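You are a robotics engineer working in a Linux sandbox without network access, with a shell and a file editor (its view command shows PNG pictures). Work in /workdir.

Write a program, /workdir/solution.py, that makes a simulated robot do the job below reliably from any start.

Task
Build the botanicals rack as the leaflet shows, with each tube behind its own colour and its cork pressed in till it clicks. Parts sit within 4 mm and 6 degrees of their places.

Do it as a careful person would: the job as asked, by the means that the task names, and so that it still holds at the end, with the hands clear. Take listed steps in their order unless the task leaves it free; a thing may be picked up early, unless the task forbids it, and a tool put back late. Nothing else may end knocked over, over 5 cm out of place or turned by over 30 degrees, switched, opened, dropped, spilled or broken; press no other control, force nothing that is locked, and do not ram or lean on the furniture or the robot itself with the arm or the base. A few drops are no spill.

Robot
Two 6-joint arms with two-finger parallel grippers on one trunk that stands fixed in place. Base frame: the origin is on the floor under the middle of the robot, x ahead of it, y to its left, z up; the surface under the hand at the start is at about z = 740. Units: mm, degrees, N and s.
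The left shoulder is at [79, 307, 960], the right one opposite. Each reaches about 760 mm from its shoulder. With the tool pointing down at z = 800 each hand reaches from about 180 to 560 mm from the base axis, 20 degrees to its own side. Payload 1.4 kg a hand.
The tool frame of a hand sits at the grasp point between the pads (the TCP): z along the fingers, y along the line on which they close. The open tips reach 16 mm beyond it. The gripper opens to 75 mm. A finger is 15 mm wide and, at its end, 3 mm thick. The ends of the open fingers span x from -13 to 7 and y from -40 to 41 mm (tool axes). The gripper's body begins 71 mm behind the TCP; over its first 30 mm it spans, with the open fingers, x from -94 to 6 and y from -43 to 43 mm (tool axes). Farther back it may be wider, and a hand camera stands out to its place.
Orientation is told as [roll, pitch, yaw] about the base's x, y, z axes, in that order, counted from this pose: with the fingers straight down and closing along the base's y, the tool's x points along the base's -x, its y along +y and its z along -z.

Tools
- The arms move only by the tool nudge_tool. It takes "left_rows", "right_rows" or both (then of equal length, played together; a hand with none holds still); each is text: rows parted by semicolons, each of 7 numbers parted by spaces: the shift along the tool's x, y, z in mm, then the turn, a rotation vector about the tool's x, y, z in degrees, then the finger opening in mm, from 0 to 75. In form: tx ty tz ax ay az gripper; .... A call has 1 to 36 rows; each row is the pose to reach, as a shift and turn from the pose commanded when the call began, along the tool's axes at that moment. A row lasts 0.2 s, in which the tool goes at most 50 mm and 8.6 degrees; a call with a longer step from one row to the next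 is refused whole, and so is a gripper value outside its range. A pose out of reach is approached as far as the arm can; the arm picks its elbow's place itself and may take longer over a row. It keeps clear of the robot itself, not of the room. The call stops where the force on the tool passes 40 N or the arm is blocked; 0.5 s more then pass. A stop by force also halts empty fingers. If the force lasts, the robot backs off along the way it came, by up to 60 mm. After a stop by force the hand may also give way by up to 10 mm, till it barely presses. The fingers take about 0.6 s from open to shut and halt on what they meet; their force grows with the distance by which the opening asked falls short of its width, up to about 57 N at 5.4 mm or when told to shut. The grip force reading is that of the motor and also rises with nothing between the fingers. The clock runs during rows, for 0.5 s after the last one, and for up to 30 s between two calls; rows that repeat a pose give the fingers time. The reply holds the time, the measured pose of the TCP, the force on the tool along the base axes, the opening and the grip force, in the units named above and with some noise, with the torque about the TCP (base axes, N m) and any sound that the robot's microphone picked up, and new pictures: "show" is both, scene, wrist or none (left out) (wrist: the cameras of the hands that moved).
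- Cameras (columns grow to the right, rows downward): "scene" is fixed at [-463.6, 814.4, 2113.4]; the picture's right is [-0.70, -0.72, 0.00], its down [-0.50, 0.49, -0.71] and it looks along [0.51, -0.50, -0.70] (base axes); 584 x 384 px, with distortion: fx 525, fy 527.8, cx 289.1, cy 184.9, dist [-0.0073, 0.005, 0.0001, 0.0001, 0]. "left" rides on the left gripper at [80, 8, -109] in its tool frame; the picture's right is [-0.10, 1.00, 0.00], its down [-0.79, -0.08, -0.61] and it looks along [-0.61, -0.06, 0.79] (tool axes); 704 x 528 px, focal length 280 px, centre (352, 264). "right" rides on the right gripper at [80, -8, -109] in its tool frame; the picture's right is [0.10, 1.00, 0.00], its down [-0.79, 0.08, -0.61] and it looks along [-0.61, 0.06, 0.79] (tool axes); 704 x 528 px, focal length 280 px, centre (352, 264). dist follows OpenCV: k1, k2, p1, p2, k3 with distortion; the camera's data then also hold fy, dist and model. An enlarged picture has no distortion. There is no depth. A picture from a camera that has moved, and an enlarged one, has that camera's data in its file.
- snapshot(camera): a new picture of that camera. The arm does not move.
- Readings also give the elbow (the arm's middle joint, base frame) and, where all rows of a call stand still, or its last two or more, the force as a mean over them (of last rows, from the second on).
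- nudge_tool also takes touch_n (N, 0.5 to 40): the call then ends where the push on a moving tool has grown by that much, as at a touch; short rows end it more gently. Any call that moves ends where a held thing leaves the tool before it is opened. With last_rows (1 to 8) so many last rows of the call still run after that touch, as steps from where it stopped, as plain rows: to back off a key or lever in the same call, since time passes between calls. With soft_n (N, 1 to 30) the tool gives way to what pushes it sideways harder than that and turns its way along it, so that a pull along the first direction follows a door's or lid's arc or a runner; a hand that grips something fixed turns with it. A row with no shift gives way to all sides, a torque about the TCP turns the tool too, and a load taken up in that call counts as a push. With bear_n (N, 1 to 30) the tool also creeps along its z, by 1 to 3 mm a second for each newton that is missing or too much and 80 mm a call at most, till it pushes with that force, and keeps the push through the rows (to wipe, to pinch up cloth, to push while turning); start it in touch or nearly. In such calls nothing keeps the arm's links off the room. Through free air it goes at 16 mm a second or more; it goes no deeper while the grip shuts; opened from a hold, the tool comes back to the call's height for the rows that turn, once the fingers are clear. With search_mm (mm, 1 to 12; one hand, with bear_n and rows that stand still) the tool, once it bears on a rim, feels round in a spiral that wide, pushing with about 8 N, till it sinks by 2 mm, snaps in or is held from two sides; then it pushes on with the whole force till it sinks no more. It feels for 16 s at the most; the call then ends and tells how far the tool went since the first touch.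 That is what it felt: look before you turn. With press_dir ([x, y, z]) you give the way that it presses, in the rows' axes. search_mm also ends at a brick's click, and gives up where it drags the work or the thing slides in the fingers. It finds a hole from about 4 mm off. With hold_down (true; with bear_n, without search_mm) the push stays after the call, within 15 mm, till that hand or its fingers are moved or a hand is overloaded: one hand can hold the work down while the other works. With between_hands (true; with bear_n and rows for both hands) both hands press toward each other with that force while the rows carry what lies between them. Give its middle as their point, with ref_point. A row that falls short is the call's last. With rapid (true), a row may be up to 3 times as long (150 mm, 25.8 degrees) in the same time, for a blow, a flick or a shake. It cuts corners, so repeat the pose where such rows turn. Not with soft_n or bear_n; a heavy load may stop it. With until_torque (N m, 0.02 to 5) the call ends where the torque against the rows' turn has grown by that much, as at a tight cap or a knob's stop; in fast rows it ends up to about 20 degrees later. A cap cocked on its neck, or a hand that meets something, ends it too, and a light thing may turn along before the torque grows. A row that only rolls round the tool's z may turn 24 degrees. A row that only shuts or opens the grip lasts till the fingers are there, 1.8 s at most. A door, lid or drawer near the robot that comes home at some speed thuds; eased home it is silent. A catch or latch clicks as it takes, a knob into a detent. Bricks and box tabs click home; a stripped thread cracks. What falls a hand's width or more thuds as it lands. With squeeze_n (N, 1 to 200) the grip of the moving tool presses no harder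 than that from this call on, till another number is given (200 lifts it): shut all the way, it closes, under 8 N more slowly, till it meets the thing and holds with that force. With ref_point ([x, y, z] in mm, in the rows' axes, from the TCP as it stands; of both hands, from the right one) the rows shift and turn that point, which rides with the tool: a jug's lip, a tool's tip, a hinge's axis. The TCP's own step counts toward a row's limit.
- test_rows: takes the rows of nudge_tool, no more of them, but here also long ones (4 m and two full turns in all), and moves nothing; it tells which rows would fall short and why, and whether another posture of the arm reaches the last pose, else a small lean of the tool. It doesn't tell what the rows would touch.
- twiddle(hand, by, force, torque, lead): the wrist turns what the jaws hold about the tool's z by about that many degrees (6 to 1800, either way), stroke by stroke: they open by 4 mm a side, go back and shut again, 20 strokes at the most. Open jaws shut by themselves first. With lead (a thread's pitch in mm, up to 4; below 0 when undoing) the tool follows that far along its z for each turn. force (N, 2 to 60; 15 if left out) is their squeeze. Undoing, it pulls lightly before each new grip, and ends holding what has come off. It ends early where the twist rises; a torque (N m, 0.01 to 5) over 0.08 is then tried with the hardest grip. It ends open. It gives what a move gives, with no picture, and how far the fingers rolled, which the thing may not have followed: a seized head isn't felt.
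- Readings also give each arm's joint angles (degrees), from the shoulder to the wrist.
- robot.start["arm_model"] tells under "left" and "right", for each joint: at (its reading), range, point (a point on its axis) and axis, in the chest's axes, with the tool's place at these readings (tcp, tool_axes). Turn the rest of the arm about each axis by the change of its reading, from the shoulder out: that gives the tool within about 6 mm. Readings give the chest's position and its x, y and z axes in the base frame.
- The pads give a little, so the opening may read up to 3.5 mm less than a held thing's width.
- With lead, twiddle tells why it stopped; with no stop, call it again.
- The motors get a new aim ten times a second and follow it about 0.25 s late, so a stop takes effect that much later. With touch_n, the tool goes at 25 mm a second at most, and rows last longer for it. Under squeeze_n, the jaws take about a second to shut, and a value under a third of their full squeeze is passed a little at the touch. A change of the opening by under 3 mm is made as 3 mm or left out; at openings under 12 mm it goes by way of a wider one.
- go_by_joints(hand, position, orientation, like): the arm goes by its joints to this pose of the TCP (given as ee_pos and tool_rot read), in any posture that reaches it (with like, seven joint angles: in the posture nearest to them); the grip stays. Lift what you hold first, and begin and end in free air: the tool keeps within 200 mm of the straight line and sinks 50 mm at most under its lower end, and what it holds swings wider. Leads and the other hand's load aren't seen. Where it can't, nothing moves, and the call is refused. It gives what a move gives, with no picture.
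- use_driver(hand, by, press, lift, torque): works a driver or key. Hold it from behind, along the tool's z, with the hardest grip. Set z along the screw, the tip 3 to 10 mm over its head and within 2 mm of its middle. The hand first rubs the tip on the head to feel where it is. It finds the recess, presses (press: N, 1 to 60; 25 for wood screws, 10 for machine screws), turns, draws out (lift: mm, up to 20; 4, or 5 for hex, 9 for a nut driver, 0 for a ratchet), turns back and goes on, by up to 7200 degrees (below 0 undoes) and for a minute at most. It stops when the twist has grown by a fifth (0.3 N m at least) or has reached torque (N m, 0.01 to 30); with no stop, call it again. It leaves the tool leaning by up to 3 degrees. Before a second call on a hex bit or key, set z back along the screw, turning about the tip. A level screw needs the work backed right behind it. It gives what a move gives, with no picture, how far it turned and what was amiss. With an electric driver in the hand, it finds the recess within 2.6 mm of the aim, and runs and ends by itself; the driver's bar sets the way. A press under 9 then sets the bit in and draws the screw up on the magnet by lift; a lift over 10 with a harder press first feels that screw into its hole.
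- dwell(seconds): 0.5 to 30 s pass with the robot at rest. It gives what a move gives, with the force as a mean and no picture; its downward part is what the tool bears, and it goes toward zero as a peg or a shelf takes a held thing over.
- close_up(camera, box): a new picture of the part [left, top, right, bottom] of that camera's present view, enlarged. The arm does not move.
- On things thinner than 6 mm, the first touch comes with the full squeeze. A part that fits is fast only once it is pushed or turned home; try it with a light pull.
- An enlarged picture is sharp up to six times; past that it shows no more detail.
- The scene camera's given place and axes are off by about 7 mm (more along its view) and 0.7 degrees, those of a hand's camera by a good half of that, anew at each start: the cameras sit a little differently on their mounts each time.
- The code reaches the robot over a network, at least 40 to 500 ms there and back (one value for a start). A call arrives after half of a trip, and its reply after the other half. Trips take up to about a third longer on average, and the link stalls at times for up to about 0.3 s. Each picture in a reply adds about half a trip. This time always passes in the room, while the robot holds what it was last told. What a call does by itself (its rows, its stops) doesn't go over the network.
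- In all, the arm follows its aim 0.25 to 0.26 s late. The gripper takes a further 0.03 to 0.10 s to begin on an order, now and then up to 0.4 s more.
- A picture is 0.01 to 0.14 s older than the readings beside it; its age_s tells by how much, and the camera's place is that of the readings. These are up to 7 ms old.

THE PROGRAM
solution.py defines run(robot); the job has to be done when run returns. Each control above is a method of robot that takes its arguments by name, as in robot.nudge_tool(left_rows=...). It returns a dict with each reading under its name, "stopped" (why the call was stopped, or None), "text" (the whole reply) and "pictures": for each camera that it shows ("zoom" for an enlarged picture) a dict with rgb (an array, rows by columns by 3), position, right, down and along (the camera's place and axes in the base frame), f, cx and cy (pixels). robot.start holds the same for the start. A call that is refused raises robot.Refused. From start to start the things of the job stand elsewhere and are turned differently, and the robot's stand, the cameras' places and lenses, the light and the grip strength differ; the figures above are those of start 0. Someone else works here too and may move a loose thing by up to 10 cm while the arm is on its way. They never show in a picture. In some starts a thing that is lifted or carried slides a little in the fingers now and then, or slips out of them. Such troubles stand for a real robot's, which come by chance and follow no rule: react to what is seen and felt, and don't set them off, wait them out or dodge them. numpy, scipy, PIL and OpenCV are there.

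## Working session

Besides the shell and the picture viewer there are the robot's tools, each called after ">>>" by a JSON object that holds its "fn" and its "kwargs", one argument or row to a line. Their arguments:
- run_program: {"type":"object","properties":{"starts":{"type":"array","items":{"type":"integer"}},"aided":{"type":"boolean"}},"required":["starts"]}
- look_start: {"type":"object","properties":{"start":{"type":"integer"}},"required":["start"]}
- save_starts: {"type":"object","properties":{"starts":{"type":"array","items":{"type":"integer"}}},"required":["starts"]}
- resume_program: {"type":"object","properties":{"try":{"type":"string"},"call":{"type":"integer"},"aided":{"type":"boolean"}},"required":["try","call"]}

Start 0 reads:
time: 0.0
left_ee_pos: [291.9, 411.7, 960.3]
left_tool_rot: [0.8, 0.4, 0.1]
left_contact_force: [-0.1, 0.4, 0.0]
left_torque: [-0.02, 0.0, 0.0]
left_gripper_width: 75.0
left_grip_force: 0.0
left_joint angles: [-21.5, 5.8, 0.0, 103.0, 71.3, 90.9, -21.4]
left_elbow: [103.8, 317.0, 1223.2]
right_ee_pos: [268.1, -582.3, 961.5]
right_tool_rot: [-0.7, 0.1, -0.2]
right_contact_force: [-0.4, 0.0, 0.3]
right_torque: [0.0, -0.02, 0.04]
right_gripper_width: 75.0
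right_grip_force: 0.1
right_joint angles: [-48.0, 23.4, 0.0, 80.6, 75.7, 90.5, -47.8]
right_elbow: [142.9, -393.1, 1202.1]
chest position: [-0.1, 0.0, 960.0]
chest axes: [[1.0, -0.0004, 0.0], [0.0004, 1.0, 0.0], [0.0, 0.0, 1.0]]
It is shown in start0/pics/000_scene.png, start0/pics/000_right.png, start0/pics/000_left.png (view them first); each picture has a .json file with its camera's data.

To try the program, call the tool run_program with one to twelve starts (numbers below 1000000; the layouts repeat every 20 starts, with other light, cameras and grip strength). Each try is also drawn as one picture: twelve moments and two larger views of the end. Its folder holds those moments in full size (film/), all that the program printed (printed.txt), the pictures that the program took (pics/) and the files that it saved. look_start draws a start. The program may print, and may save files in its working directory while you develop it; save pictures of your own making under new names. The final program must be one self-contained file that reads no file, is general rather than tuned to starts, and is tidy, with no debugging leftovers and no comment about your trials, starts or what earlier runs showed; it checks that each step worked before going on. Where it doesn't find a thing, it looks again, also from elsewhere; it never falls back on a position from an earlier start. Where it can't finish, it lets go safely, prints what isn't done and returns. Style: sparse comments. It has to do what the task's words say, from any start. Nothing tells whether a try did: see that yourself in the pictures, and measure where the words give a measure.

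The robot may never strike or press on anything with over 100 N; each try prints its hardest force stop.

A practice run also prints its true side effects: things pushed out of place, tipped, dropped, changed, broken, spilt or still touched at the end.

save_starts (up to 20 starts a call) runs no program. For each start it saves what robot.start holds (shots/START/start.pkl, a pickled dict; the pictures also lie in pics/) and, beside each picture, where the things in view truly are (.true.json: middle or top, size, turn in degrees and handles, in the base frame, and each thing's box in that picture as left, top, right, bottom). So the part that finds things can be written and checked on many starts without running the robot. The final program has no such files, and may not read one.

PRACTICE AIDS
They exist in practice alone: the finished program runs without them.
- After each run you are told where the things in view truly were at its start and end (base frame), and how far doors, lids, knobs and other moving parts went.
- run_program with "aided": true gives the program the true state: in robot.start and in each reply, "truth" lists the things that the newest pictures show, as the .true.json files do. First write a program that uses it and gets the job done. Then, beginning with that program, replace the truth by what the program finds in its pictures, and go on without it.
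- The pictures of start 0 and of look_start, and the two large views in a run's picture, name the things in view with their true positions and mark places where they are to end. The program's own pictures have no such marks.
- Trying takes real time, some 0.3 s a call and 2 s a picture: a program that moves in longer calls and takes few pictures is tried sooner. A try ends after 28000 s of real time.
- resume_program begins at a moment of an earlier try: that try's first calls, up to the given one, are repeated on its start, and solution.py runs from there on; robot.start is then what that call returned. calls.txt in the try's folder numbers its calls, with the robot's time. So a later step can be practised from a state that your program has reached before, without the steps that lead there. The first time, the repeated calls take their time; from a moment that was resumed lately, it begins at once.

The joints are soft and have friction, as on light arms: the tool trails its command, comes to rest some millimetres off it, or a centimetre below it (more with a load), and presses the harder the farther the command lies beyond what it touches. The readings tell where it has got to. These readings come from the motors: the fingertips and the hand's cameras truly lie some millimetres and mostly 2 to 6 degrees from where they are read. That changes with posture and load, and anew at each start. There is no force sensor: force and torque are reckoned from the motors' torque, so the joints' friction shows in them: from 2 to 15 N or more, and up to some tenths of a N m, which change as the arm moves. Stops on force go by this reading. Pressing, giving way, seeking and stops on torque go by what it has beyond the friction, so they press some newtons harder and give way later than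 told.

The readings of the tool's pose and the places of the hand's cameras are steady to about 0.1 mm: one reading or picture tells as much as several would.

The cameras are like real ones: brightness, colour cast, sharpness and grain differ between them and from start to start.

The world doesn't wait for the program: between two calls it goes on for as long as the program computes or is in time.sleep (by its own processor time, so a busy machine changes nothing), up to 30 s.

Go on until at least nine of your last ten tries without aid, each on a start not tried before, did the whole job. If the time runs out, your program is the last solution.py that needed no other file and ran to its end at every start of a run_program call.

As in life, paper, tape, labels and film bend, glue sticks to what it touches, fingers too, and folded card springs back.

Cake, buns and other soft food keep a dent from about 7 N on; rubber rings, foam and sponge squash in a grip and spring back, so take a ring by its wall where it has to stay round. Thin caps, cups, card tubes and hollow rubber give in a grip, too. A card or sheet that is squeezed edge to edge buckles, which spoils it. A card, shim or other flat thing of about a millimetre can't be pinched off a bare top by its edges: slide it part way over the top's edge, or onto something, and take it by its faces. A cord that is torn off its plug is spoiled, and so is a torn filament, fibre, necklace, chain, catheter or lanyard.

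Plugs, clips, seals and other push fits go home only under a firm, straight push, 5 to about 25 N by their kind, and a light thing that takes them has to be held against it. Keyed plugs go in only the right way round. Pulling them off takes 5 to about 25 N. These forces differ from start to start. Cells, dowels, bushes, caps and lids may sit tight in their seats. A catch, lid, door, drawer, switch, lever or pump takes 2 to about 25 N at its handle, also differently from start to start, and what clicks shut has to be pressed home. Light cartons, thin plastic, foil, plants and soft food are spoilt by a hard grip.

```bash
cd /workdir; ls -laR . | head -50; cat start0/pics/*.json; nproc; free -g; python3 -V
```

```text
.:
total 16
drwxr-xr-x  4 agent agent 4096 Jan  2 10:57 .
drwxr-xr-x 22 root  root  4096 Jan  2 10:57 ..
drwxr-xr-x  2 agent agent 4096 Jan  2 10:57 pics
drwxr-xr-x  3 agent agent 4096 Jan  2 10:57 start0

./pics:
total 8
drwxr-xr-x 2 agent agent 4096 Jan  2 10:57 .
drwxr-xr-x 4 agent agent 4096 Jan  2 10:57 ..

./start0:
total 12
drwxr-xr-x 3 agent agent 4096 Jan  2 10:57 .
drwxr-xr-x 4 agent agent 4096 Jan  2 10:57 ..
drwxr-xr-x 2 agent agent 4096 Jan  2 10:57 pics

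./start0/pics:
total 1256
drwxr-xr-x 2 agent agent   4096 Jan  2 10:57 .
drwxr-xr-x 3 agent agent   4096 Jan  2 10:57 ..
-rw-r--r-- 1 agent agent    197 Jan  1  1970 000_left.json
-rw-r--r-- 1 agent agent 491384 Jan  1  1970 000_left.png
-rw-r--r-- 1 agent agent    197 Jan  1  1970 000_right.json
-rw-r--r-- 1 agent agent 480873 Jan  1  1970 000_right.png
-rw-r--r-- 1 agent agent    275 Jan  1  1970 000_scene.json
-rw-r--r-- 1 agent agent 288368 Jan  1  1970 000_scene.png
{"position": [213.3, 417.2, 1070.2], "right": [0.0953, 0.9953, 0.0139], "down": [0.7919, -0.0843, 0.6048], "along": [0.6032, -0.0467, -0.7963], "f": 279.7, "cx": 352.0, "cy": 264.0, "age_s": 0.039}{"position": [188.5, -588.8, 1071.0], "right": [-0.0942, 0.9955, -0.0113], "down": [0.7889, 0.0815, 0.6091], "along": [0.6073, 0.0484, -0.793], "f": 279.7, "cx": 352.0, "cy": 264.0, "age_s": 0.014}{"position": [-463.6, 814.4, 2113.4], "right": [-0.6986, -0.7155, 0.0], "down": [-0.5033, 0.4914, -0.7107], "along": [0.5085, -0.4965, -0.7035], "f": 525.0, "cx": 289.1, "cy": 184.9, "fy": 527.8, "dist": [-0.0073, 0.005, 0.0001, 0.0001, 0], "model": "radial", "age_s": 0.053}2
               total        used        free      shared  buff/cache   available
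Mem:               3           0           3           0           0           3
Swap:              0           0           0
Python 3.13.15
```

View /workdir/start0/pics/000_scene.png

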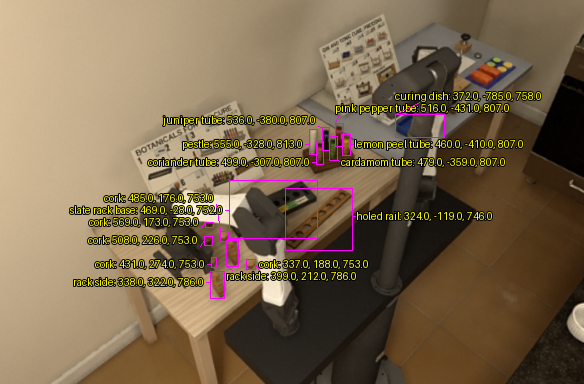

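View /workdir/start0/pics/000_right.png

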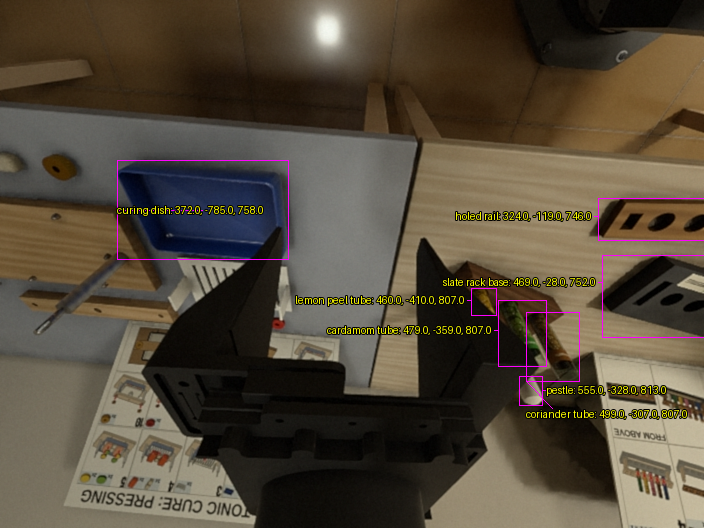

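View /workdir/start0/pics/000_left.png

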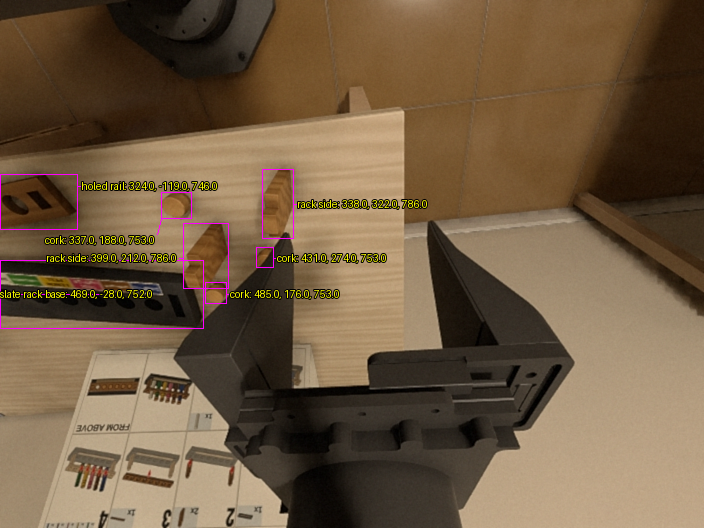

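>>> {"fn": "save_starts", "kwargs": {
  "starts": [0,1,2,3,4,5,6,7,8,9,10,11,12,13,14,15,16,17,18,19]
}}

```text
shots/0: start.pkl, pics/000_scene.true.json, pics/000_right.true.json, pics/000_left.true.json
shots/1: start.pkl, pics/000_scene.true.json, pics/000_right.true.json, pics/000_left.true.json
shots/2: start.pkl, pics/000_scene.true.json, pics/000_right.true.json, pics/000_left.true.json
shots/3: start.pkl, pics/000_scene.true.json, pics/000_right.true.json, pics/000_left.true.json
shots/4: start.pkl, pics/000_scene.true.json, pics/000_right.true.json, pics/000_left.true.json
shots/5: start.pkl, pics/000_scene.true.json, pics/000_right.true.json, pics/000_left.true.json
shots/6: start.pkl, pics/000_scene.true.json, pics/000_right.true.json, pics/000_left.true.json
shots/7: start.pkl, pics/000_scene.true.json, pics/000_right.true.json, pics/000_left.true.json
shots/8: start.pkl, pics/000_scene.true.json, pics/000_right.true.json, pics/000_left.true.json
shots/9: start.pkl, pics/000_scene.true.json, pics/000_right.true.json, pics/000_left.true.json
shots/10: start.pkl, pics/000_scene.true.json, pics/000_right.true.json, pics/000_left.true.json
shots/11: start.pkl, pics/000_scene.true.json, pics/000_right.true.json, pics/000_left.true.json
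shots/12: start.pkl, pics/000_scene.true.json, pics/000_right.true.json, pics/000_left.true.json
shots/13: start.pkl, pics/000_scene.true.json, pics/000_right.true.json, pics/000_left.true.json
shots/14: start.pkl, pics/000_scene.true.json, pics/000_right.true.json, pics/000_left.true.json
shots/15: start.pkl, pics/000_scene.true.json, pics/000_right.true.json, pics/000_left.true.json
shots/16: start.pkl, pics/000_scene.true.json, pics/000_right.true.json, pics/000_left.true.json
shots/17: start.pkl, pics/000_scene.true.json, pics/000_right.true.json, pics/000_left.true.json
shots/18: start.pkl, pics/000_scene.true.json, pics/000_right.true.json, pics/000_left.true.json
shots/19: start.pkl, pics/000_scene.true.json, pics/000_right.true.json, pics/000_left.true.json
```

```bash
cd /workdir; cat shots/0/pics/000_scene.true.json; echo; cat shots/0/pics/000_left.true.json; echo; python3 -c "
import pickle
d=pickle.load(open('shots/0/start.pkl','rb'))
for k,v in d.items():
    if k!='pictures': print(k, repr(v))
    else:
        for c,p in v.items(): print(c,{a:(b.shape if a=='rgb' else b) for a,b in p.items()})
"; pip list 2>/dev/null
```

```text
{"time_s": 0.0, "things": [{"name": "slate rack base", "centre": [469.0, -28.0, 752.0], "size": [320.0, 100.0, 24.0], "yaw": -102.0, "tilt": 0, "foot_top_z": [740.0, 764.0], "box": [229, 180, 317, 238]}, {"name": "rack side", "centre": [399.0, 212.0, 786.0], "size": [14.0, 50.0, 92.0], "yaw": -101.0, "tilt": 0, "foot_top_z": [740.0, 832.0], "box": [226, 240, 238, 266]}, {"name": "rack side", "centre": [338.0, 322.0, 786.0], "size": [14.0, 50.0, 92.0], "yaw": -100.0, "tilt": 0, "foot_top_z": [740.0, 832.0], "box": [210, 271, 224, 298]}, {"name": "holed rail", "centre": [324.0, -119.0, 746.0], "size": [320.0, 50.0, 12.0], "yaw": 94.0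, "tilt": 0, "foot_top_z": [740.0, 752.0], "box": [285, 188, 352, 250]}, {"name": "juniper tube", "centre": [536.0, -380.0, 807.0], "size": [25.0, 25.0, 125.0], "yaw": -111.0, "tilt": 0, "foot_top_z": [745.0, 870.0], "box": [322, 127, 329, 150]}, {"name": "coriander tube", "centre": [499.0, -307.0, 807.0], "size": [25.0, 25.0, 125.0], "yaw": -111.0, "tilt": 0, "foot_top_z": [745.0, 870.0], "box": [316, 141, 323, 164]}, {"name": "pink pepper tube", "centre": [516.0, -431.0, 807.0], "size": [25.0, 25.0, 125.0], "yaw": -111.0, "tilt": 0, "foot_top_z": [745.0, 870.0], "box": [335, 123, 343, 146]}, {"name": "lemon peel tube", "centre": [460.0, -410.0, 807.0], "size": [25.0, 25.0, 125.0], "yaw": -111.0, "tilt": 0, "foot_top_z": [745.0, 870.0], "box": [342, 134, 350, 155]}, {"name": "cardamom tube", "centre": [479.0, -359.0, 807.0], "size": [25.0, 25.0, 125.0], "yaw": -111.0, "tilt": 0, "foot_top_z": [745.0, 870.0], "box": [329, 136, 337, 160]}, {"name": "pestle", "centre": [555.0, -328.0, 813.0], "size": [26.0, 25.0, 137.0], "yaw": -111.0, "tilt": 0, "foot_top_z": [745.0, 882.0], "box": [309, 129, 317, 154]}, {"name": "cork", "centre": [337.0, 188.0, 753.0], "size": [27.0, 26.0, 26.0], "yaw": -62.0, "tilt": 0, "foot_top_z": [740.0, 766.0], "box": [246, 259, 255, 269]}, {"name": "cork", "centre": [569.0, 173.0, 753.0], "size": [27.0, 26.0, 26.0], "yaw": 175.0, "tilt": 0, "foot_top_z": [740.0, 766.0], "box": [205, 222, 213, 227]}, {"name": "cork", "centre": [431.0, 274.0, 753.0], "size": [27.0, 26.0, 26.0], "yaw": -100.0, "tilt": 0, "foot_top_z": [740.0, 766.0], "box": [211, 257, 216, 267]}, {"name": "cork", "centre": [485.0, 176.0, 753.0], "size": [27.0, 26.0, 26.0], "yaw": -85.0, "tilt": 0, "foot_top_z": [740.0, 766.0], "box": [220, 231, 228, 241]}, {"name": "cork", "centre":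 [508.0, 226.0, 753.0], "size": [27.0, 26.0, 26.0], "yaw": -76.0, "tilt": 0, "foot_top_z": [740.0, 766.0], "box": [204, 236, 212, 245]}, {"name": "curing dish", "centre": [372.0, -785.0, 758.0], "size": [184.0, 118.0, 36.0], "yaw": -90.0, "tilt": 0, "foot_top_z": [740.0, 776.0], "box": [395, 114, 444, 137]}]}
{"time_s": 0.0, "things": [{"name": "slate rack base", "centre": [469.0, -28.0, 752.0], "size": [320.0, 100.0, 24.0], "yaw": -102.0, "tilt": 0, "foot_top_z": [740.0, 764.0], "box": [0, 260, 203, 328]}, {"name": "rack side", "centre": [399.0, 212.0, 786.0], "size": [14.0, 50.0, 92.0], "yaw": -101.0, "tilt": 0, "foot_top_z": [740.0, 832.0], "box": [183, 223, 228, 288]}, {"name": "rack side", "centre": [338.0, 322.0, 786.0], "size": [14.0, 50.0, 92.0], "yaw": -100.0, "tilt": 0, "foot_top_z": [740.0, 832.0], "box": [262, 169, 293, 238]}, {"name": "holed rail", "centre": [324.0, -119.0, 746.0], "size": [320.0, 50.0, 12.0], "yaw": 94.0, "tilt": 0, "foot_top_z": [740.0, 752.0], "box": [0, 174, 77, 229]}, {"name": "juniper tube", "centre": [536.0, -380.0, 807.0], "size": [25.0, 25.0, 125.0], "yaw": -111.0, "tilt": 0, "foot_top_z": [745.0, 870.0]}, {"name": "coriander tube", "centre": [499.0, -307.0, 807.0], "size": [25.0, 25.0, 125.0], "yaw": -111.0, "tilt": 0, "foot_top_z": [745.0, 870.0]}, {"name": "pink pepper tube", "centre": [516.0, -431.0, 807.0], "size": [25.0, 25.0, 125.0], "yaw": -111.0, "tilt": 0, "foot_top_z": [745.0, 870.0]}, {"name": "lemon peel tube", "centre": [460.0, -410.0, 807.0], "size": [25.0, 25.0, 125.0], "yaw": -111.0, "tilt": 0, "foot_top_z": [745.0, 870.0]}, {"name": "cardamom tube", "centre": [479.0, -359.0, 807.0], "size": [25.0, 25.0, 125.0], "yaw": -111.0, "tilt": 0, "foot_top_z": [745.0, 870.0]}, {"name": "pestle", "centre": [555.0, -328.0, 813.0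], "size": [26.0, 25.0, 137.0], "yaw": -111.0, "tilt": 0, "foot_top_z": [745.0, 882.0]}, {"name": "cork", "centre": [337.0, 188.0, 753.0], "size": [27.0, 26.0, 26.0], "yaw": -62.0, "tilt": 0, "foot_top_z": [740.0, 766.0], "box": [161, 192, 191, 218]}, {"name": "cork", "centre": [569.0, 173.0, 753.0], "size": [27.0, 26.0, 26.0], "yaw": 175.0, "tilt": 0, "foot_top_z": [740.0, 766.0]}, {"name": "cork", "centre": [431.0, 274.0, 753.0], "size": [27.0, 26.0, 26.0], "yaw": -100.0, "tilt": 0, "foot_top_z": [740.0, 766.0], "box": [256, 247, 273, 267]}, {"name": "cork", "centre": [485.0, 176.0, 753.0], "size": [27.0, 26.0, 26.0], "yaw": -85.0, "tilt": 0, "foot_top_z": [740.0, 766.0], "box": [205, 282, 226, 303]}, {"name": "cork", "centre": [508.0, 226.0, 753.0], "size": [27.0, 26.0, 26.0], "yaw": -76.0, "tilt": 0, "foot_top_z": [740.0, 766.0]}, {"name": "curing dish", "centre": [372.0, -785.0, 758.0], "size": [184.0, 118.0, 36.0], "yaw": -90.0, "tilt": 0, "foot_top_z": [740.0, 776.0]}]}
stopped None
text 'time: 0.0\nleft_ee_pos: [291.9, 411.7, 960.3]\nleft_tool_rot: [0.8, 0.4, 0.1]\nleft_contact_force: [-0.1, 0.4, 0.0]\nleft_torque: [-0.02, 0.0, 0.0]\nleft_gripper_width: 75.0\nleft_grip_force: 0.0\nleft_joint angles: [-21.5, 5.8, 0.0, 103.0, 71.3, 90.9, -21.4]\nleft_elbow: [103.8, 317.0, 1223.2]\nright_ee_pos: [268.1, -582.3, 961.5]\nright_tool_rot: [-0.7, 0.1, -0.2]\nright_contact_force: [-0.4, 0.0, 0.3]\nright_torque: [0.0, -0.02, 0.04]\nright_gripper_width: 75.0\nright_grip_force: 0.1\nright_joint angles: [-48.0, 23.4, 0.0, 80.6, 75.7, 90.5, -47.8]\nright_elbow: [142.9, -393.1, 1202.1]\nchest position: [-0.1, 0.0, 960.0]\nchest axes: [[1.0, -0.0004, 0.0], [0.0004, 1.0, 0.0], [0.0, 0.0, 1.0]]'
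time 0.0
left_ee_pos [291.9, 411.7, 960.3]
left_tool_rot [0.8, 0.4, 0.1]
left_contact_force [-0.1, 0.4, 0.0]
left_torque [-0.02, 0.0, 0.0]
left_gripper_width 75.0
left_grip_force 0.0
left_joint angles [-21.5, 5.8, 0.0, 103.0, 71.3, 90.9, -21.4]
left_elbow [103.8, 317.0, 1223.2]
right_ee_pos [268.1, -582.3, 961.5]
right_tool_rot [-0.7, 0.1, -0.2]
right_contact_force [-0.4, 0.0, 0.3]
right_torque [0.0, -0.02, 0.04]
right_gripper_width 75.0
right_grip_force 0.1
right_joint angles [-48.0, 23.4, 0.0, 80.6, 75.7, 90.5, -47.8]
right_elbow [142.9, -393.1, 1202.1]
chest position [-0.1, 0.0, 960.0]
chest axes [[1.0, -0.0004, 0.0], [0.0004, 1.0, 0.0], [0.0, 0.0, 1.0]]
scene {'position': array([-463.6,  814.4, 2113.4]), 'right': array([-0.6986, -0.7155,  0.    ]), 'down': array([-0.5033,  0.4914, -0.7107]), 'along': array([ 0.5085, -0.4965, -0.7035]), 'f': 525.0, 'cx': 289.1, 'cy': 184.9, 'fy': 527.8, 'dist': array([-0.0073,  0.005 ,  0.0001,  0.0001,  0.    ]), 'model': 'radial', 'age_s': 0.053, 'rgb': (384, 584, 3)}
right {'position': array([ 188.5, -588.8, 1071. ]), 'right': array([-0.0942,  0.9955, -0.0113]), 'down': array([0.7889, 0.0815, 0.6091]), 'along': array([ 0.6073,  0.0484, -0.793 ]), 'f': 279.7, 'cx': 352.0, 'cy': 264.0, 'age_s': 0.014, 'rgb': (528, 704, 3)}
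left {'position': array([ 213.3,  417.2, 1070.2]), 'right': array([0.0953, 0.9953, 0.0139]), 'down': array([ 0.7919, -0.0843,  0.6048]), 'along': array([ 0.6032, -0.0467, -0.7963]), 'f': 279.7, 'cx': 352.0, 'cy': 264.0, 'age_s': 0.039, 'rgb': (528, 704, 3)}
arm_model {'left': {'at': [-21.53, 5.8, 0.0, 103.03, 71.26, 90.92, -21.4], 'range': [[-148.0, 173.0], [-88.0, 118.0], [0.0, 0.0], [2.0, 175.0], [-88.0, 88.0], [2.0, 178.0], [-118.0, 118.0]], 'point': [[60.0, 300.0, -40.9], [78.6, 307.3, 0.0], [78.6, 307.3, 0.0], [103.4, 317.1, 262.6], [337.2, 409.3, 240.3], [373.8, 423.8, 166.3], [336.8, 409.8, 131.0]], 'axis': [[0.0, 0.0, -1.0], [-0.367, 0.9302, 0.0], [0.0, 0.0, 0.0], [-0.367, 0.9302, 0.0], [-0.367, 0.9302, 0.0], [0.9302, 0.367, -0.0016], [0.0073, -0.0144, 0.9999]], 'slides': [False, False, False, False, False, False, False], 'tcp': [291.8, 411.6, 0.4], 'tool_axes': [[-1.0, -0.0023, 0.0073], [-0.0022, 0.9999, 0.0144], [-0.0073, 0.0144, -0.9999]]}, 'right': {'at': [-47.98, 23.35, 0.0, 80.55, 75.67, 90.55, -47.81], 'range': [[-148.0, 173.0], [-88.0, 118.0], [0.0, 0.0], [2.0, 175.0], [-88.0, 88.0], [2.0, 178.0], [-118.0, 118.0]], 'point': [[60.0, -300.0, -40.9], [73.4, -314.8, 0.0], [73.4, -314.8, 0.0], [143.5, -392.6, 242.4], [312.3, -580.0, 241.7], [339.1, -609.7, 168.0], [312.6, -580.8, 132.4]], 'axis': [[0.0, 0.0, 1.0], [0.7429, 0.6694, 0.0], [0.0, 0.0, 0.0], [0.7429, 0.6694, 0.0], [0.7429, 0.6694, 0.0], [-0.6694, 0.7428, -0.0074], [-0.0021, -0.0119, -0.9999]], 'slides': [False, False, False, False, False, False, False], 'tcp': [268.3, -582.2, 1.5], 'tool_axes': [[-1.0, 0.0029, 0.0021], [0.0029, 0.9999, -0.0119], [-0.0021, -0.0119, -0.9999]]}}
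```

```bash
cd /workdir; cat > /tmp/t1.py <<'E'
import pickle, json, numpy as np, cv2
for s in range(20):
    d=pickle.load(open(f'shots/{s}/start.pkl','rb'))
    t=json.load(open(f'shots/{s}/pics/000_scene.true.json'))['things']
    print('==',s,d['left_ee_pos'],d['right_ee_pos'],d['chest position'],d['pictures']['scene']['position'], d['pictures']['scene']['rgb'].shape,d['pictures']['left']['f'])
    for x in t:
        print('   ',x['name'],x['centre'],x['size'],x['yaw'],x['tilt'])
E
python3 /tmp/t1.py > /tmp/all.txt; head -150 /tmp/all.txt; grep == /tmp/all.txt; python3 -c "import scipy,cv2,PIL;print(scipy.__version__,cv2.__version__)"; python3 -c "import matplotlib"; python3 -c "import sklearn";python3 -c "import torch"; which gcc
```

```text
== 0 [291.9, 411.7, 960.3] [268.1, -582.3, 961.5] [-0.1, 0.0, 960.0] [-463.6  814.4 2113.4] (384, 584, 3) 279.7
    slate rack base [469.0, -28.0, 752.0] [320.0, 100.0, 24.0] -102.0 0
    rack side [399.0, 212.0, 786.0] [14.0, 50.0, 92.0] -101.0 0
    rack side [338.0, 322.0, 786.0] [14.0, 50.0, 92.0] -100.0 0
    holed rail [324.0, -119.0, 746.0] [320.0, 50.0, 12.0] 94.0 0
    juniper tube [536.0, -380.0, 807.0] [25.0, 25.0, 125.0] -111.0 0
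    coriander tube [499.0, -307.0, 807.0] [25.0, 25.0, 125.0] -111.0 0
    pink pepper tube [516.0, -431.0, 807.0] [25.0, 25.0, 125.0] -111.0 0
    lemon peel tube [460.0, -410.0, 807.0] [25.0, 25.0, 125.0] -111.0 0
    cardamom tube [479.0, -359.0, 807.0] [25.0, 25.0, 125.0] -111.0 0
    pestle [555.0, -328.0, 813.0] [26.0, 25.0, 137.0] -111.0 0
    cork [337.0, 188.0, 753.0] [27.0, 26.0, 26.0] -62.0 0
    cork [569.0, 173.0, 753.0] [27.0, 26.0, 26.0] 175.0 0
    cork [431.0, 274.0, 753.0] [27.0, 26.0, 26.0] -100.0 0
    cork [485.0, 176.0, 753.0] [27.0, 26.0, 26.0] -85.0 0
    cork [508.0, 226.0, 753.0] [27.0, 26.0, 26.0] -76.0 0
    curing dish [372.0, -785.0, 758.0] [184.0, 118.0, 36.0] -90.0 0
== 1 [325.4, 81.5, 960.0] [226.0, -503.8, 1005.2] [-0.1, -0.0, 959.8] [-530.3 1064.8 1845.4] (384, 584, 3) 279.7
    slate rack base [406.0, -49.0, 752.0] [320.0, 100.0, 24.0] -96.0 0
    rack side [323.0, 171.0, 786.0] [14.0, 50.0, 92.0] -79.0 0
    rack side [325.0, 299.0, 786.0] [14.0, 50.0, 92.0] -63.0 0
    holed rail [278.0, -20.0, 746.0] [320.0, 50.0, 12.0] -92.0 0
    juniper tube [459.0, -361.0, 807.0] [25.0, 25.0, 125.0] -102.0 0
    coriander tube [412.0, -295.0, 807.0] [25.0, 25.0, 125.0] -102.0 0
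    pink pepper tube [448.0, -415.0, 807.0] [25.0, 25.0, 125.0] -102.0 0
    lemon peel tube [389.0, -402.0, 807.0] [25.0, 25.0, 125.0] -102.0 0
    cardamom tube [401.0, -348.0, 807.0] [25.0, 25.0, 125.0] -102.0 0
    pestle [471.0, -307.0, 813.0] [26.0, 25.0, 137.0] -102.0 0
    cork [421.0, 175.0, 753.0] [27.0, 26.0, 26.0] -99.0 0
    cork [344.0, 225.0, 753.0] [27.0, 26.0, 26.0] -81.0 0
    cork [487.0, 331.0, 753.0] [27.0, 26.0, 26.0] 104.0 0
    cork [470.0, 166.0, 753.0] [27.0, 26.0, 26.0] -98.0 0
    cork [559.0, 265.0, 753.0] [27.0, 26.0, 26.0] -75.0 0
    leaflet [633.0, 15.0, 873.0] [420.0, 193.0, 265.0] -94.0 0
== 2 [263.4, 73.6, 1003.4] [256.5, -479.4, 1030.7] [0.0, 0.1, 960.2] [-202.4 1198.8 1953.7] (384, 584, 3) 279.7
    slate rack base [478.0, 29.0, 752.0] [320.0, 100.0, 24.0] 71.0 0
    rack side [315.0, 246.0, 786.0] [14.0, 50.0, 92.0] -109.0 0
    rack side [361.0, 323.0, 786.0] [14.0, 50.0, 92.0] -79.0 0
    holed rail [322.0, -136.0, 746.0] [320.0, 50.0, 12.0] -93.0 0
    juniper tube [546.0, -268.0, 807.0] [25.0, 25.0, 125.0] -109.0 0
    coriander tube [507.0, -197.0, 807.0] [25.0, 25.0, 125.0] -109.0 0
    pink pepper tube [527.0, -320.0, 807.0] [25.0, 25.0, 125.0] -109.0 0
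    lemon peel tube [471.0, -300.0, 807.0] [25.0, 25.0, 125.0] -109.0 0
    cardamom tube [489.0, -248.0, 807.0] [25.0, 25.0, 125.0] -109.0 0
    pestle [564.0, -217.0, 813.0] [26.0, 25.0, 137.0] -109.0 0
    cork [435.0, 241.0, 753.0] [27.0, 26.0, 26.0] -91.0 0
    cork [445.0, 298.0, 753.0] [27.0, 26.0, 26.0] -75.0 0
    cork [459.0, 423.0, 753.0] [27.0, 26.0, 26.0] 177.0 0
    cork [575.0, 306.0, 753.0] [27.0, 26.0, 26.0] -56.0 0
    cork [522.0, 286.0, 753.0] [27.0, 26.0, 26.0] -110.0 0
    curing dish [372.0, -735.0, 758.0] [184.0, 118.0, 36.0] -90.0 0
== 3 [273.7, 12.0, 963.2] [178.4, -532.0, 962.5] [-0.1, 0.1, 960.0] [-101.4 -746.8 1936.9] (384, 584, 3) 279.7
    slate rack base [424.0, -121.0, 752.0] [320.0, 100.0, 24.0] 89.0 0
    rack side [235.0, 138.0, 786.0] [14.0, 50.0, 92.0] -94.0 0
    rack side [248.0, 189.0, 786.0] [14.0, 50.0, 92.0] -95.0 0
    holed rail [273.0, -135.0, 746.0] [320.0, 50.0, 12.0] 71.0 0
    juniper tube [479.0, -459.0, 807.0] [25.0, 25.0, 125.0] -84.0 0
    coriander tube [414.0, -410.0, 807.0] [25.0, 25.0, 125.0] -84.0 0
    pink pepper tube [484.0, -514.0, 807.0] [25.0, 25.0, 125.0] -84.0 0
    lemon peel tube [424.0, -520.0, 807.0] [25.0, 25.0, 125.0] -84.0 0
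    cardamom tube [419.0, -465.0, 807.0] [25.0, 25.0, 125.0] -84.0 0
    pestle [473.0, -404.0, 813.0] [26.0, 25.0, 137.0] -84.0 0
    cork [301.0, 73.0, 753.0] [27.0, 26.0, 26.0] -150.0 0
    cork [358.0, 105.0, 753.0] [27.0, 26.0, 26.0] -114.0 0
    cork [322.0, 236.0, 753.0] [27.0, 26.0, 26.0] -92.0 0
    cork [531.0, 114.0, 753.0] [27.0, 26.0, 26.0] -105.0 0
    cork [425.0, 181.0, 753.0] [27.0, 26.0, 26.0] -89.0 0
    filling block [449.0, -462.0, 758.0] [170.0, 112.0, 36.0] -84.0 0
== 4 [272.8, 22.9, 963.0] [193.4, -521.4, 962.1] [0.1, 0.0, 959.9] [-314.   862.5 2134.1] (384, 584, 3) 279.7
    slate rack base [413.0, -100.0, 752.0] [320.0, 100.0, 24.0] -70.0 0
    rack side [350.0, 120.0, 786.0] [14.0, 50.0, 92.0] -130.0 0
    rack side [267.0, 159.0, 786.0] [14.0, 50.0, 92.0] -104.0 0
    holed rail [259.0, -154.0, 746.0] [320.0, 50.0, 12.0] -89.0 0
    juniper tube [453.0, -392.0, 807.0] [25.0, 25.0, 125.0] -83.0 0
    coriander tube [387.0, -345.0, 807.0] [25.0, 25.0, 125.0] -83.0 0
    pink pepper tube [460.0, -446.0, 807.0] [25.0, 25.0, 125.0] -83.0 0
    lemon peel tube [401.0, -454.0, 807.0] [25.0, 25.0, 125.0] -83.0 0
    cardamom tube [394.0, -399.0, 807.0] [25.0, 25.0, 125.0] -83.0 0
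    pestle [447.0, -337.0, 813.0] [26.0, 25.0, 137.0] -83.0 0
    cork [525.0, 171.0, 753.0] [27.0, 26.0, 26.0] -64.0 0
    cork [332.0, 186.0, 753.0] [27.0, 26.0, 26.0] -61.0 0
    cork [381.0, 281.0, 753.0] [27.0, 26.0, 26.0] -88.0 0
    cork [432.0, 207.0, 753.0] [27.0, 26.0, 26.0] -101.0 0
    cork [480.0, 277.0, 753.0] [27.0, 26.0, 26.0] 9.0 0
    filling block [424.0, -395.0, 758.0] [170.0, 112.0, 36.0] -83.0 0
== 5 [269.0, 459.5, 987.7] [300.9, -145.3, 961.8] [0.2, 0.0, 959.9] [ 123.7 -645.4 1377.4] (384, 584, 3) 279.7
    slate rack base [465.0, 38.0, 752.0] [320.0, 100.0, 24.0] -84.0 0
    rack side [412.0, 266.0, 786.0] [14.0, 50.0, 92.0] -88.0 0
    rack side [316.0, 324.0, 786.0] [14.0, 50.0, 92.0] -83.0 0
    holed rail [326.0, 18.0, 746.0] [320.0, 50.0, 12.0] -80.0 0
    juniper tube [430.0, -278.0, 807.0] [25.0, 25.0, 125.0] -99.0 0
    coriander tube [380.0, -214.0, 807.0] [25.0, 25.0, 125.0] -99.0 0
    pink pepper tube [421.0, -332.0, 807.0] [25.0, 25.0, 125.0] -99.0 0
    lemon peel tube [362.0, -322.0, 807.0] [25.0, 25.0, 125.0] -99.0 0
    cardamom tube [371.0, -268.0, 807.0] [25.0, 25.0, 125.0] -99.0 0
    pestle [439.0, -223.0, 813.0] [26.0, 25.0, 137.0] -99.0 0
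    cork [470.0, 236.0, 753.0] [27.0, 26.0, 26.0] -84.0 0
    cork [576.0, 238.0, 753.0] [27.0, 26.0, 26.0] -77.0 0
    cork [497.0, 383.0, 753.0] [27.0, 26.0, 26.0] -97.0 0
    cork [613.0, 155.0, 753.0] [27.0, 26.0, 26.0] -103.0 0
    cork [523.0, 275.0, 753.0] [27.0, 26.0, 26.0] -58.0 0
    filling block [401.0, -273.0, 758.0] [170.0, 112.0, 36.0] -99.0 0
== 6 [311.0, 119.6, 962.4] [300.5, -146.9, 1011.3] [0.0, -0.1, 960.1] [  -21.1 -1072.3  1586.4] (384, 584, 3) 279.7
    slate rack base [494.0, -12.0, 752.0] [320.0, 100.0, 24.0] -122.0 0
    rack side [357.0, 220.0, 786.0] [14.0, 50.0, 92.0] -79.0 0
    rack side [404.0, 295.0, 786.0] [14.0, 50.0, 92.0] -66.0 0
    holed rail [322.0, 11.0, 746.0] [320.0, 50.0, 12.0] 92.0 0
    juniper tube [447.0, -360.0, 807.0] [25.0, 25.0, 125.0] -91.0 0
    coriander tube [389.0, -304.0, 807.0] [25.0, 25.0, 125.0] -91.0 0
    pink pepper tube [446.0, -415.0, 807.0] [25.0, 25.0, 125.0] -91.0 0
    lemon peel tube [386.0, -414.0, 807.0] [25.0, 25.0, 125.0] -91.0 0
    cardamom tube [387.0, -359.0, 807.0] [25.0, 25.0, 125.0] -91.0 0
    pestle [449.0, -305.0, 813.0] [26.0, 25.0, 137.0] -91.0 0
    cork [428.0, 194.0, 753.0] [27.0, 26.0, 26.0] -99.0 0
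    cork [476.0, 227.0, 753.0] [27.0, 26.0, 26.0] -95.0 0
    cork [600.0, 361.0, 753.0] [27.0, 26.0, 26.0] -42.0 0
    cork [566.0, 218.0, 753.0] [27.0, 26.0, 26.0] -91.0 0
    cork [544.0, 337.0, 753.0] [27.0, 26.0, 26.0] -95.0 0
    filling block [417.0, -359.0, 758.0] [170.0, 112.0, 36.0] -91.0 0
== 7 [267.5, 57.6, 961.9] [301.4, -254.4, 961.1] [-0.1, 0.1, 960.1] [  14.9  808.5 1065. ] (384, 584, 3) 279.7
    slate rack base [366.0, -41.0, 752.0] [320.0, 100.0, 24.0] -95.0 0
    rack side [253.0, 161.0, 786.0] [14.0, 50.0, 92.0] -108.0 0
    rack side [305.0, 266.0, 786.0] [14.0, 50.0, 92.0] -67.0 0
    holed rail [231.0, -35.0, 746.0] [320.0, 50.0, 12.0] -94.0 0
    juniper tube [360.0, -322.0, 807.0] [25.0, 25.0, 125.0] -54.0 0
    coriander tube [279.0, -312.0, 807.0] [25.0, 25.0, 125.0] -54.0 0
    pink pepper tube [392.0, -367.0, 807.0] [25.0, 25.0, 125.0] -54.0 0
    lemon peel tube [343.0, -402.0, 807.0] [25.0, 25.0, 125.0] -54.0 0
    cardamom tube [311.0, -357.0, 807.0] [25.0, 25.0, 125.0] -54.0 0
    pestle [327.0, -277.0, 813.0] [26.0, 25.0, 137.0] -54.0 0
    cork [319.0, 210.0, 753.0] [27.0, 26.0, 26.0] -85.0 0
    cork [401.0, 174.0, 753.0] [27.0, 26.0, 26.0] -107.0 0
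    cork [376.0, 345.0, 753.0] [27.0, 26.0, 26.0] -109.0 0
    cork [481.0, 259.0, 753.0] [27.0, 26.0, 26.0] 129.0 0
    cork [316.0, 155.0, 753.0] [27.0, 26.0, 26.0] -96.0 0
    filling block [335.0, -339.0, 758.0] [170.0, 112.0, 36.0] -54.0 0
== 8 [290.1, 421.3, 1009.9] [308.8, -246.5, 960.7] [0.1, -0.1, 959.9] [  30.4 -281.1 2103.6] (384, 584, 3) 279.7
    slate rack base [482.0, -58.0, 752.0] [320.0, 100.0, 24.0] -92.0 0
    rack side [345.0, 181.0, 786.0] [14.0, 50.0, 92.0] -116.0 0
    rack side [329.0, 243.0, 786.0] [14.0, 50.0, 92.0] -96.0 0
    holed rail [343.0, -44.0, 746.0] [320.0, 50.0, 12.0] -95.0 0
    juniper tube [414.0, -353.0, 807.0] [25.0, 25.0, 125.0] -83.0 0
    coriander tube [348.0, -306.0, 807.0] [25.0, 25.0, 125.0] -83.0 0
    pink pepper tube [421.0, -408.0, 807.0] [25.0, 25.0, 125.0] -83.0 0
    lemon peel tube [361.0, -415.0, 807.0] [25.0, 25.0, 125.0] -83.0 0
    cardamom tube [355.0, -360.0, 807.0] [25.0, 25.0, 125.0] -83.0 0
    pestle [408.0, -299.0, 813.0] [26.0, 25.0, 137.0] -83.0 0
    cork [403.0, 173.0, 753.0] [27.0, 26.0, 26.0] -89.0 0
    cork [440.0, 225.0, 753.0] [27.0, 26.0, 26.0] -74.0 0
    cork [445.0, 352.0, 753.0] [27.0, 26.0, 26.0] -120.0 0
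== 0 [291.9, 411.7, 960.3] [268.1, -582.3, 961.5] [-0.1, 0.0, 960.0] [-463.6  814.4 2113.4] (384, 584, 3) 279.7
== 1 [325.4, 81.5, 960.0] [226.0, -503.8, 1005.2] [-0.1, -0.0, 959.8] [-530.3 1064.8 1845.4] (384, 584, 3) 279.7
== 2 [263.4, 73.6, 1003.4] [256.5, -479.4, 1030.7] [0.0, 0.1, 960.2] [-202.4 1198.8 1953.7] (384, 584, 3) 279.7
== 3 [273.7, 12.0, 963.2] [178.4, -532.0, 962.5] [-0.1, 0.1, 960.0] [-101.4 -746.8 1936.9] (384, 584, 3) 279.7
== 4 [272.8, 22.9, 963.0] [193.4, -521.4, 962.1] [0.1, 0.0, 959.9] [-314.   862.5 2134.1] (384, 584, 3) 279.7
== 5 [269.0, 459.5, 987.7] [300.9, -145.3, 961.8] [0.2, 0.0, 959.9] [ 123.7 -645.4 1377.4] (384, 584, 3) 279.7
== 6 [311.0, 119.6, 962.4] [300.5, -146.9, 1011.3] [0.0, -0.1, 960.1] [  -21.1 -1072.3  1586.4] (384, 584, 3) 279.7
== 7 [267.5, 57.6, 961.9] [301.4, -254.4, 961.1] [-0.1, 0.1, 960.1] [  14.9  808.5 1065. ] (384, 584, 3) 279.7
== 8 [290.1, 421.3, 1009.9] [308.8, -246.5, 960.7] [0.1, -0.1, 959.9] [  30.4 -281.1 2103.6] (384, 584, 3) 279.7
== 9 [268.5, 452.5, 998.3] [254.9, -473.6, 1024.3] [-0.0, 0.2, 960.0] [  85.   -49.7 1804.2] (384, 584, 3) 279.7
== 10 [284.9, 426.0, 961.0] [232.0, -496.4, 961.1] [-0.1, 0.1, 959.9] [  42.9 -220.1 1757.8] (384, 584, 3) 279.7
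== 11 [292.2, 418.7, 985.1] [339.2, -201.5, 960.2] [-0.0, -0.0, 959.9] [-2.1000e+00 -2.8320e+02  2.1049e+03] (384, 584, 3) 279.7
== 12 [311.0, 124.5, 964.3] [251.5, -480.2, 959.8] [-0.1, -0.2, 960.0] [ -32.4  750.5 1384.8] (384, 584, 3) 279.7
== 13 [278.0, 440.2, 1003.7] [303.7, -136.2, 1006.6] [0.1, -0.1, 960.1] [  86.6  983.5 1673.8] (384, 584, 3) 279.7
== 14 [317.3, 99.3, 961.4] [346.8, -182.9, 960.4] [-0.0, 0.2, 960.1] [ -167.9 -1119.8  1371.2] (384, 584, 3) 279.7
== 15 [282.0, 430.2, 992.7] [239.0, -492.8, 961.2] [0.1, -0.2, 960.1] [-344.4  630.9 1738.2] (384, 584, 3) 279.7
== 16 [281.7, 431.1, 959.1] [350.9, -181.0, 960.3] [-0.1, -0.2, 960.1] [ 147.6  132.1 1823.8] (384, 584, 3) 279.7
== 17 [323.5, 87.4, 961.2] [222.6, -508.2, 1029.6] [0.2, -0.0, 959.9] [  39.1  627.6 1916.7] (384, 584, 3) 279.7
== 18 [289.4, 417.3, 960.7] [226.6, -505.3, 981.3] [-0.1, 0.0, 960.0] [  29.2   99.8 1775.4] (384, 584, 3) 279.7
== 19 [276.1, 440.4, 959.7] [353.7, -176.1, 960.0] [0.0, -0.3, 960.0] [-257.2 -893.2 2097.5] (384, 584, 3) 279.7
1.16.1 4.12.0Traceback (most recent call last):
  File "<string>", line 1, in <module>
    import matplotlib
ModuleNotFoundError: No module named 'matplotlib'
Traceback (most recent call last):
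  File "<string>", line 1, in <module>
    import sklearn
ModuleNotFoundError: No module named 'sklearn'
Traceback (most recent call last):
  File "<string>", line 1, in <module>
    import torch
ModuleNotFoundError: No module named 'torch'
which: no gcc in (/usr/local/sbin:/usr/local/bin:/usr/sbin:/usr/bin:/sbin:/bin)
```

```bash
cd /workdir; cat > /tmp/t2.py <<'E'
import pickle, json, numpy as np, cv2
ims=[]
for s in range(20):
    d=pickle.load(open(f'shots/{s}/start.pkl','rb'))
    ims.append(cv2.resize(d['pictures']['scene']['rgb'][:,:,::-1],(584,384)))
for k in range(0,20,9):
    g=ims[k:k+9]
    while len(g)<9: g.append(np.zeros_like(ims[0]))
    cv2.imwrite(f'/tmp/sc{k}.png',np.vstack([np.hstack(g[i:i+3]) for i in (0,3,6)]))
E
python3 /tmp/t2.py
```

```text
(no output)
```

View /tmp/sc0.png

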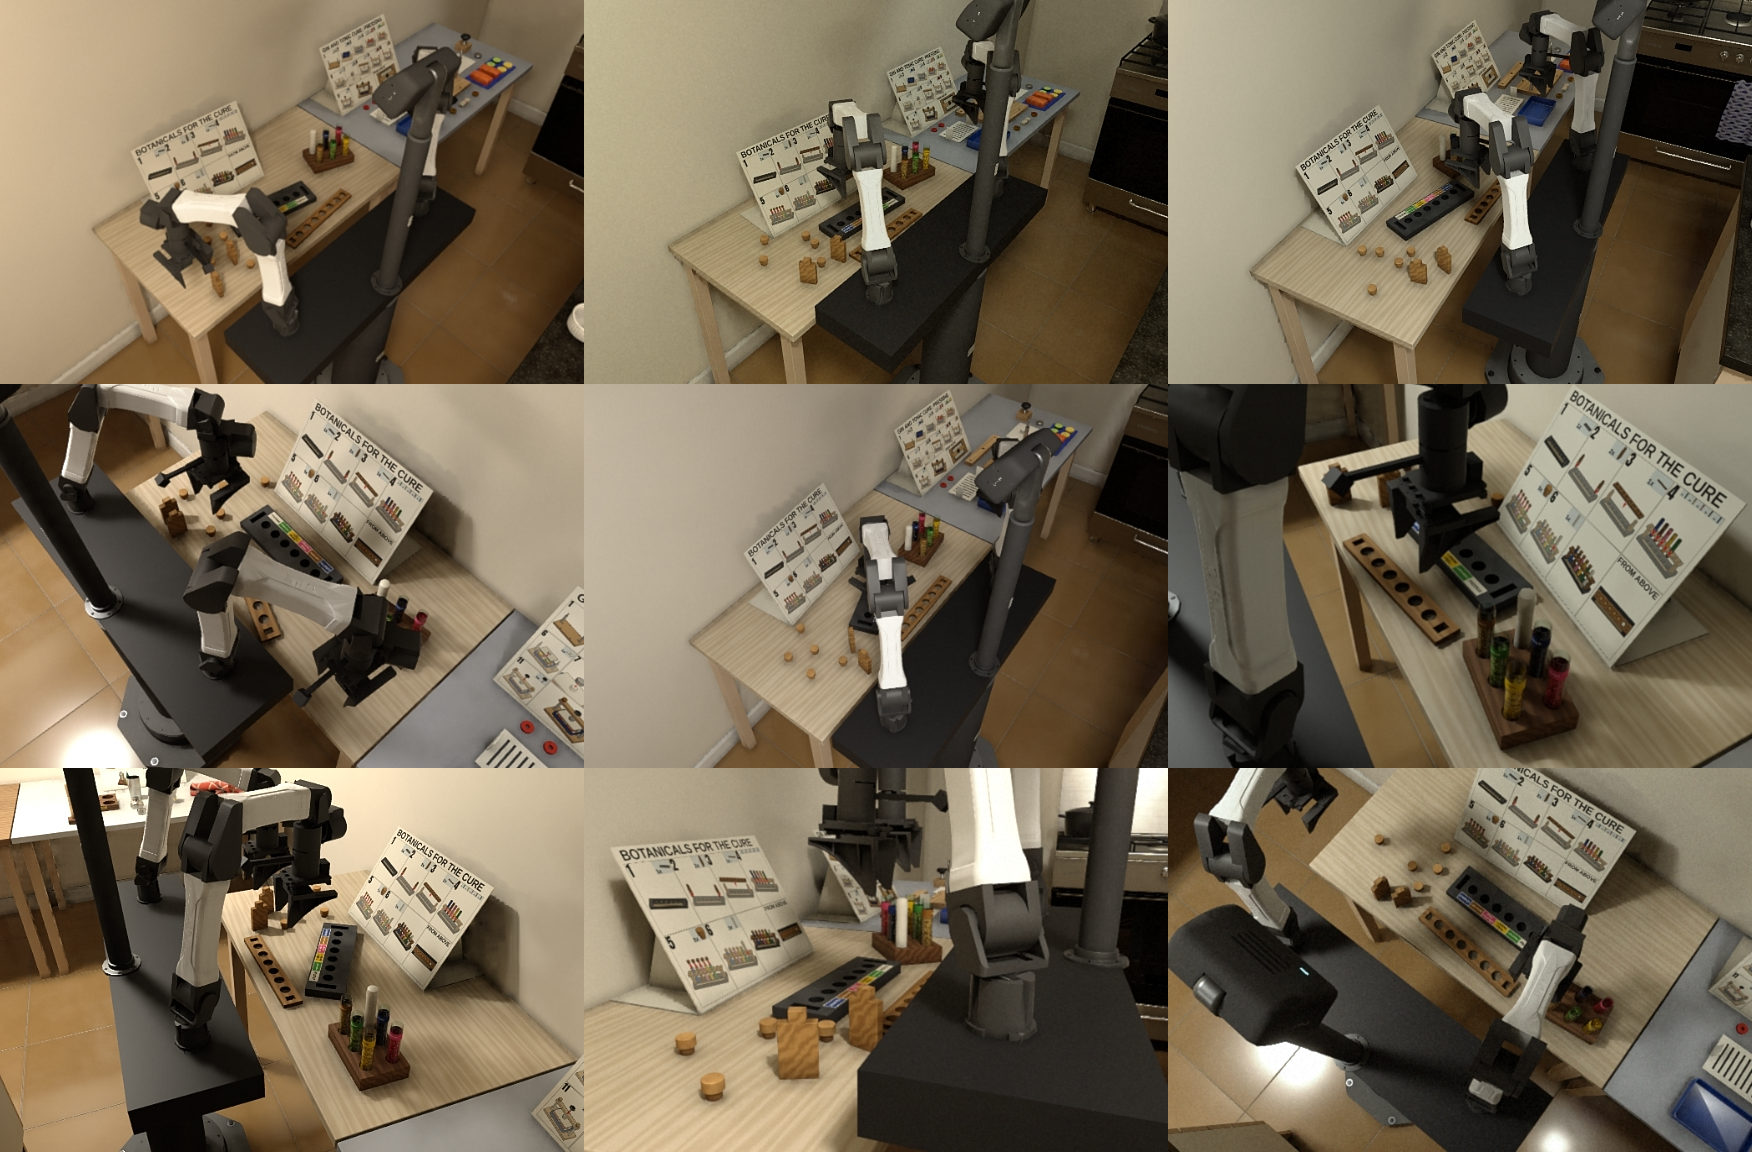

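```bash
cd /workdir; cat > solution.py <<'E'
import numpy as np, cv2
def run(robot):
    for i,b in enumerate([(320,0,584,300),(330,10,460,110),(420,60,560,170),(440,120,580,230),(330,110,450,220),(390,160,520,280),(170,130,380,280),(270,190,440,370)]):
        r=robot.close_up(camera='scene',box=list(b))
        p=r['pictures']['zoom']
        print({k:(v.shape if k=='rgb' else v) for k,v in p.items()})
        print(r['text'])
E
```

```text
(no output)
```

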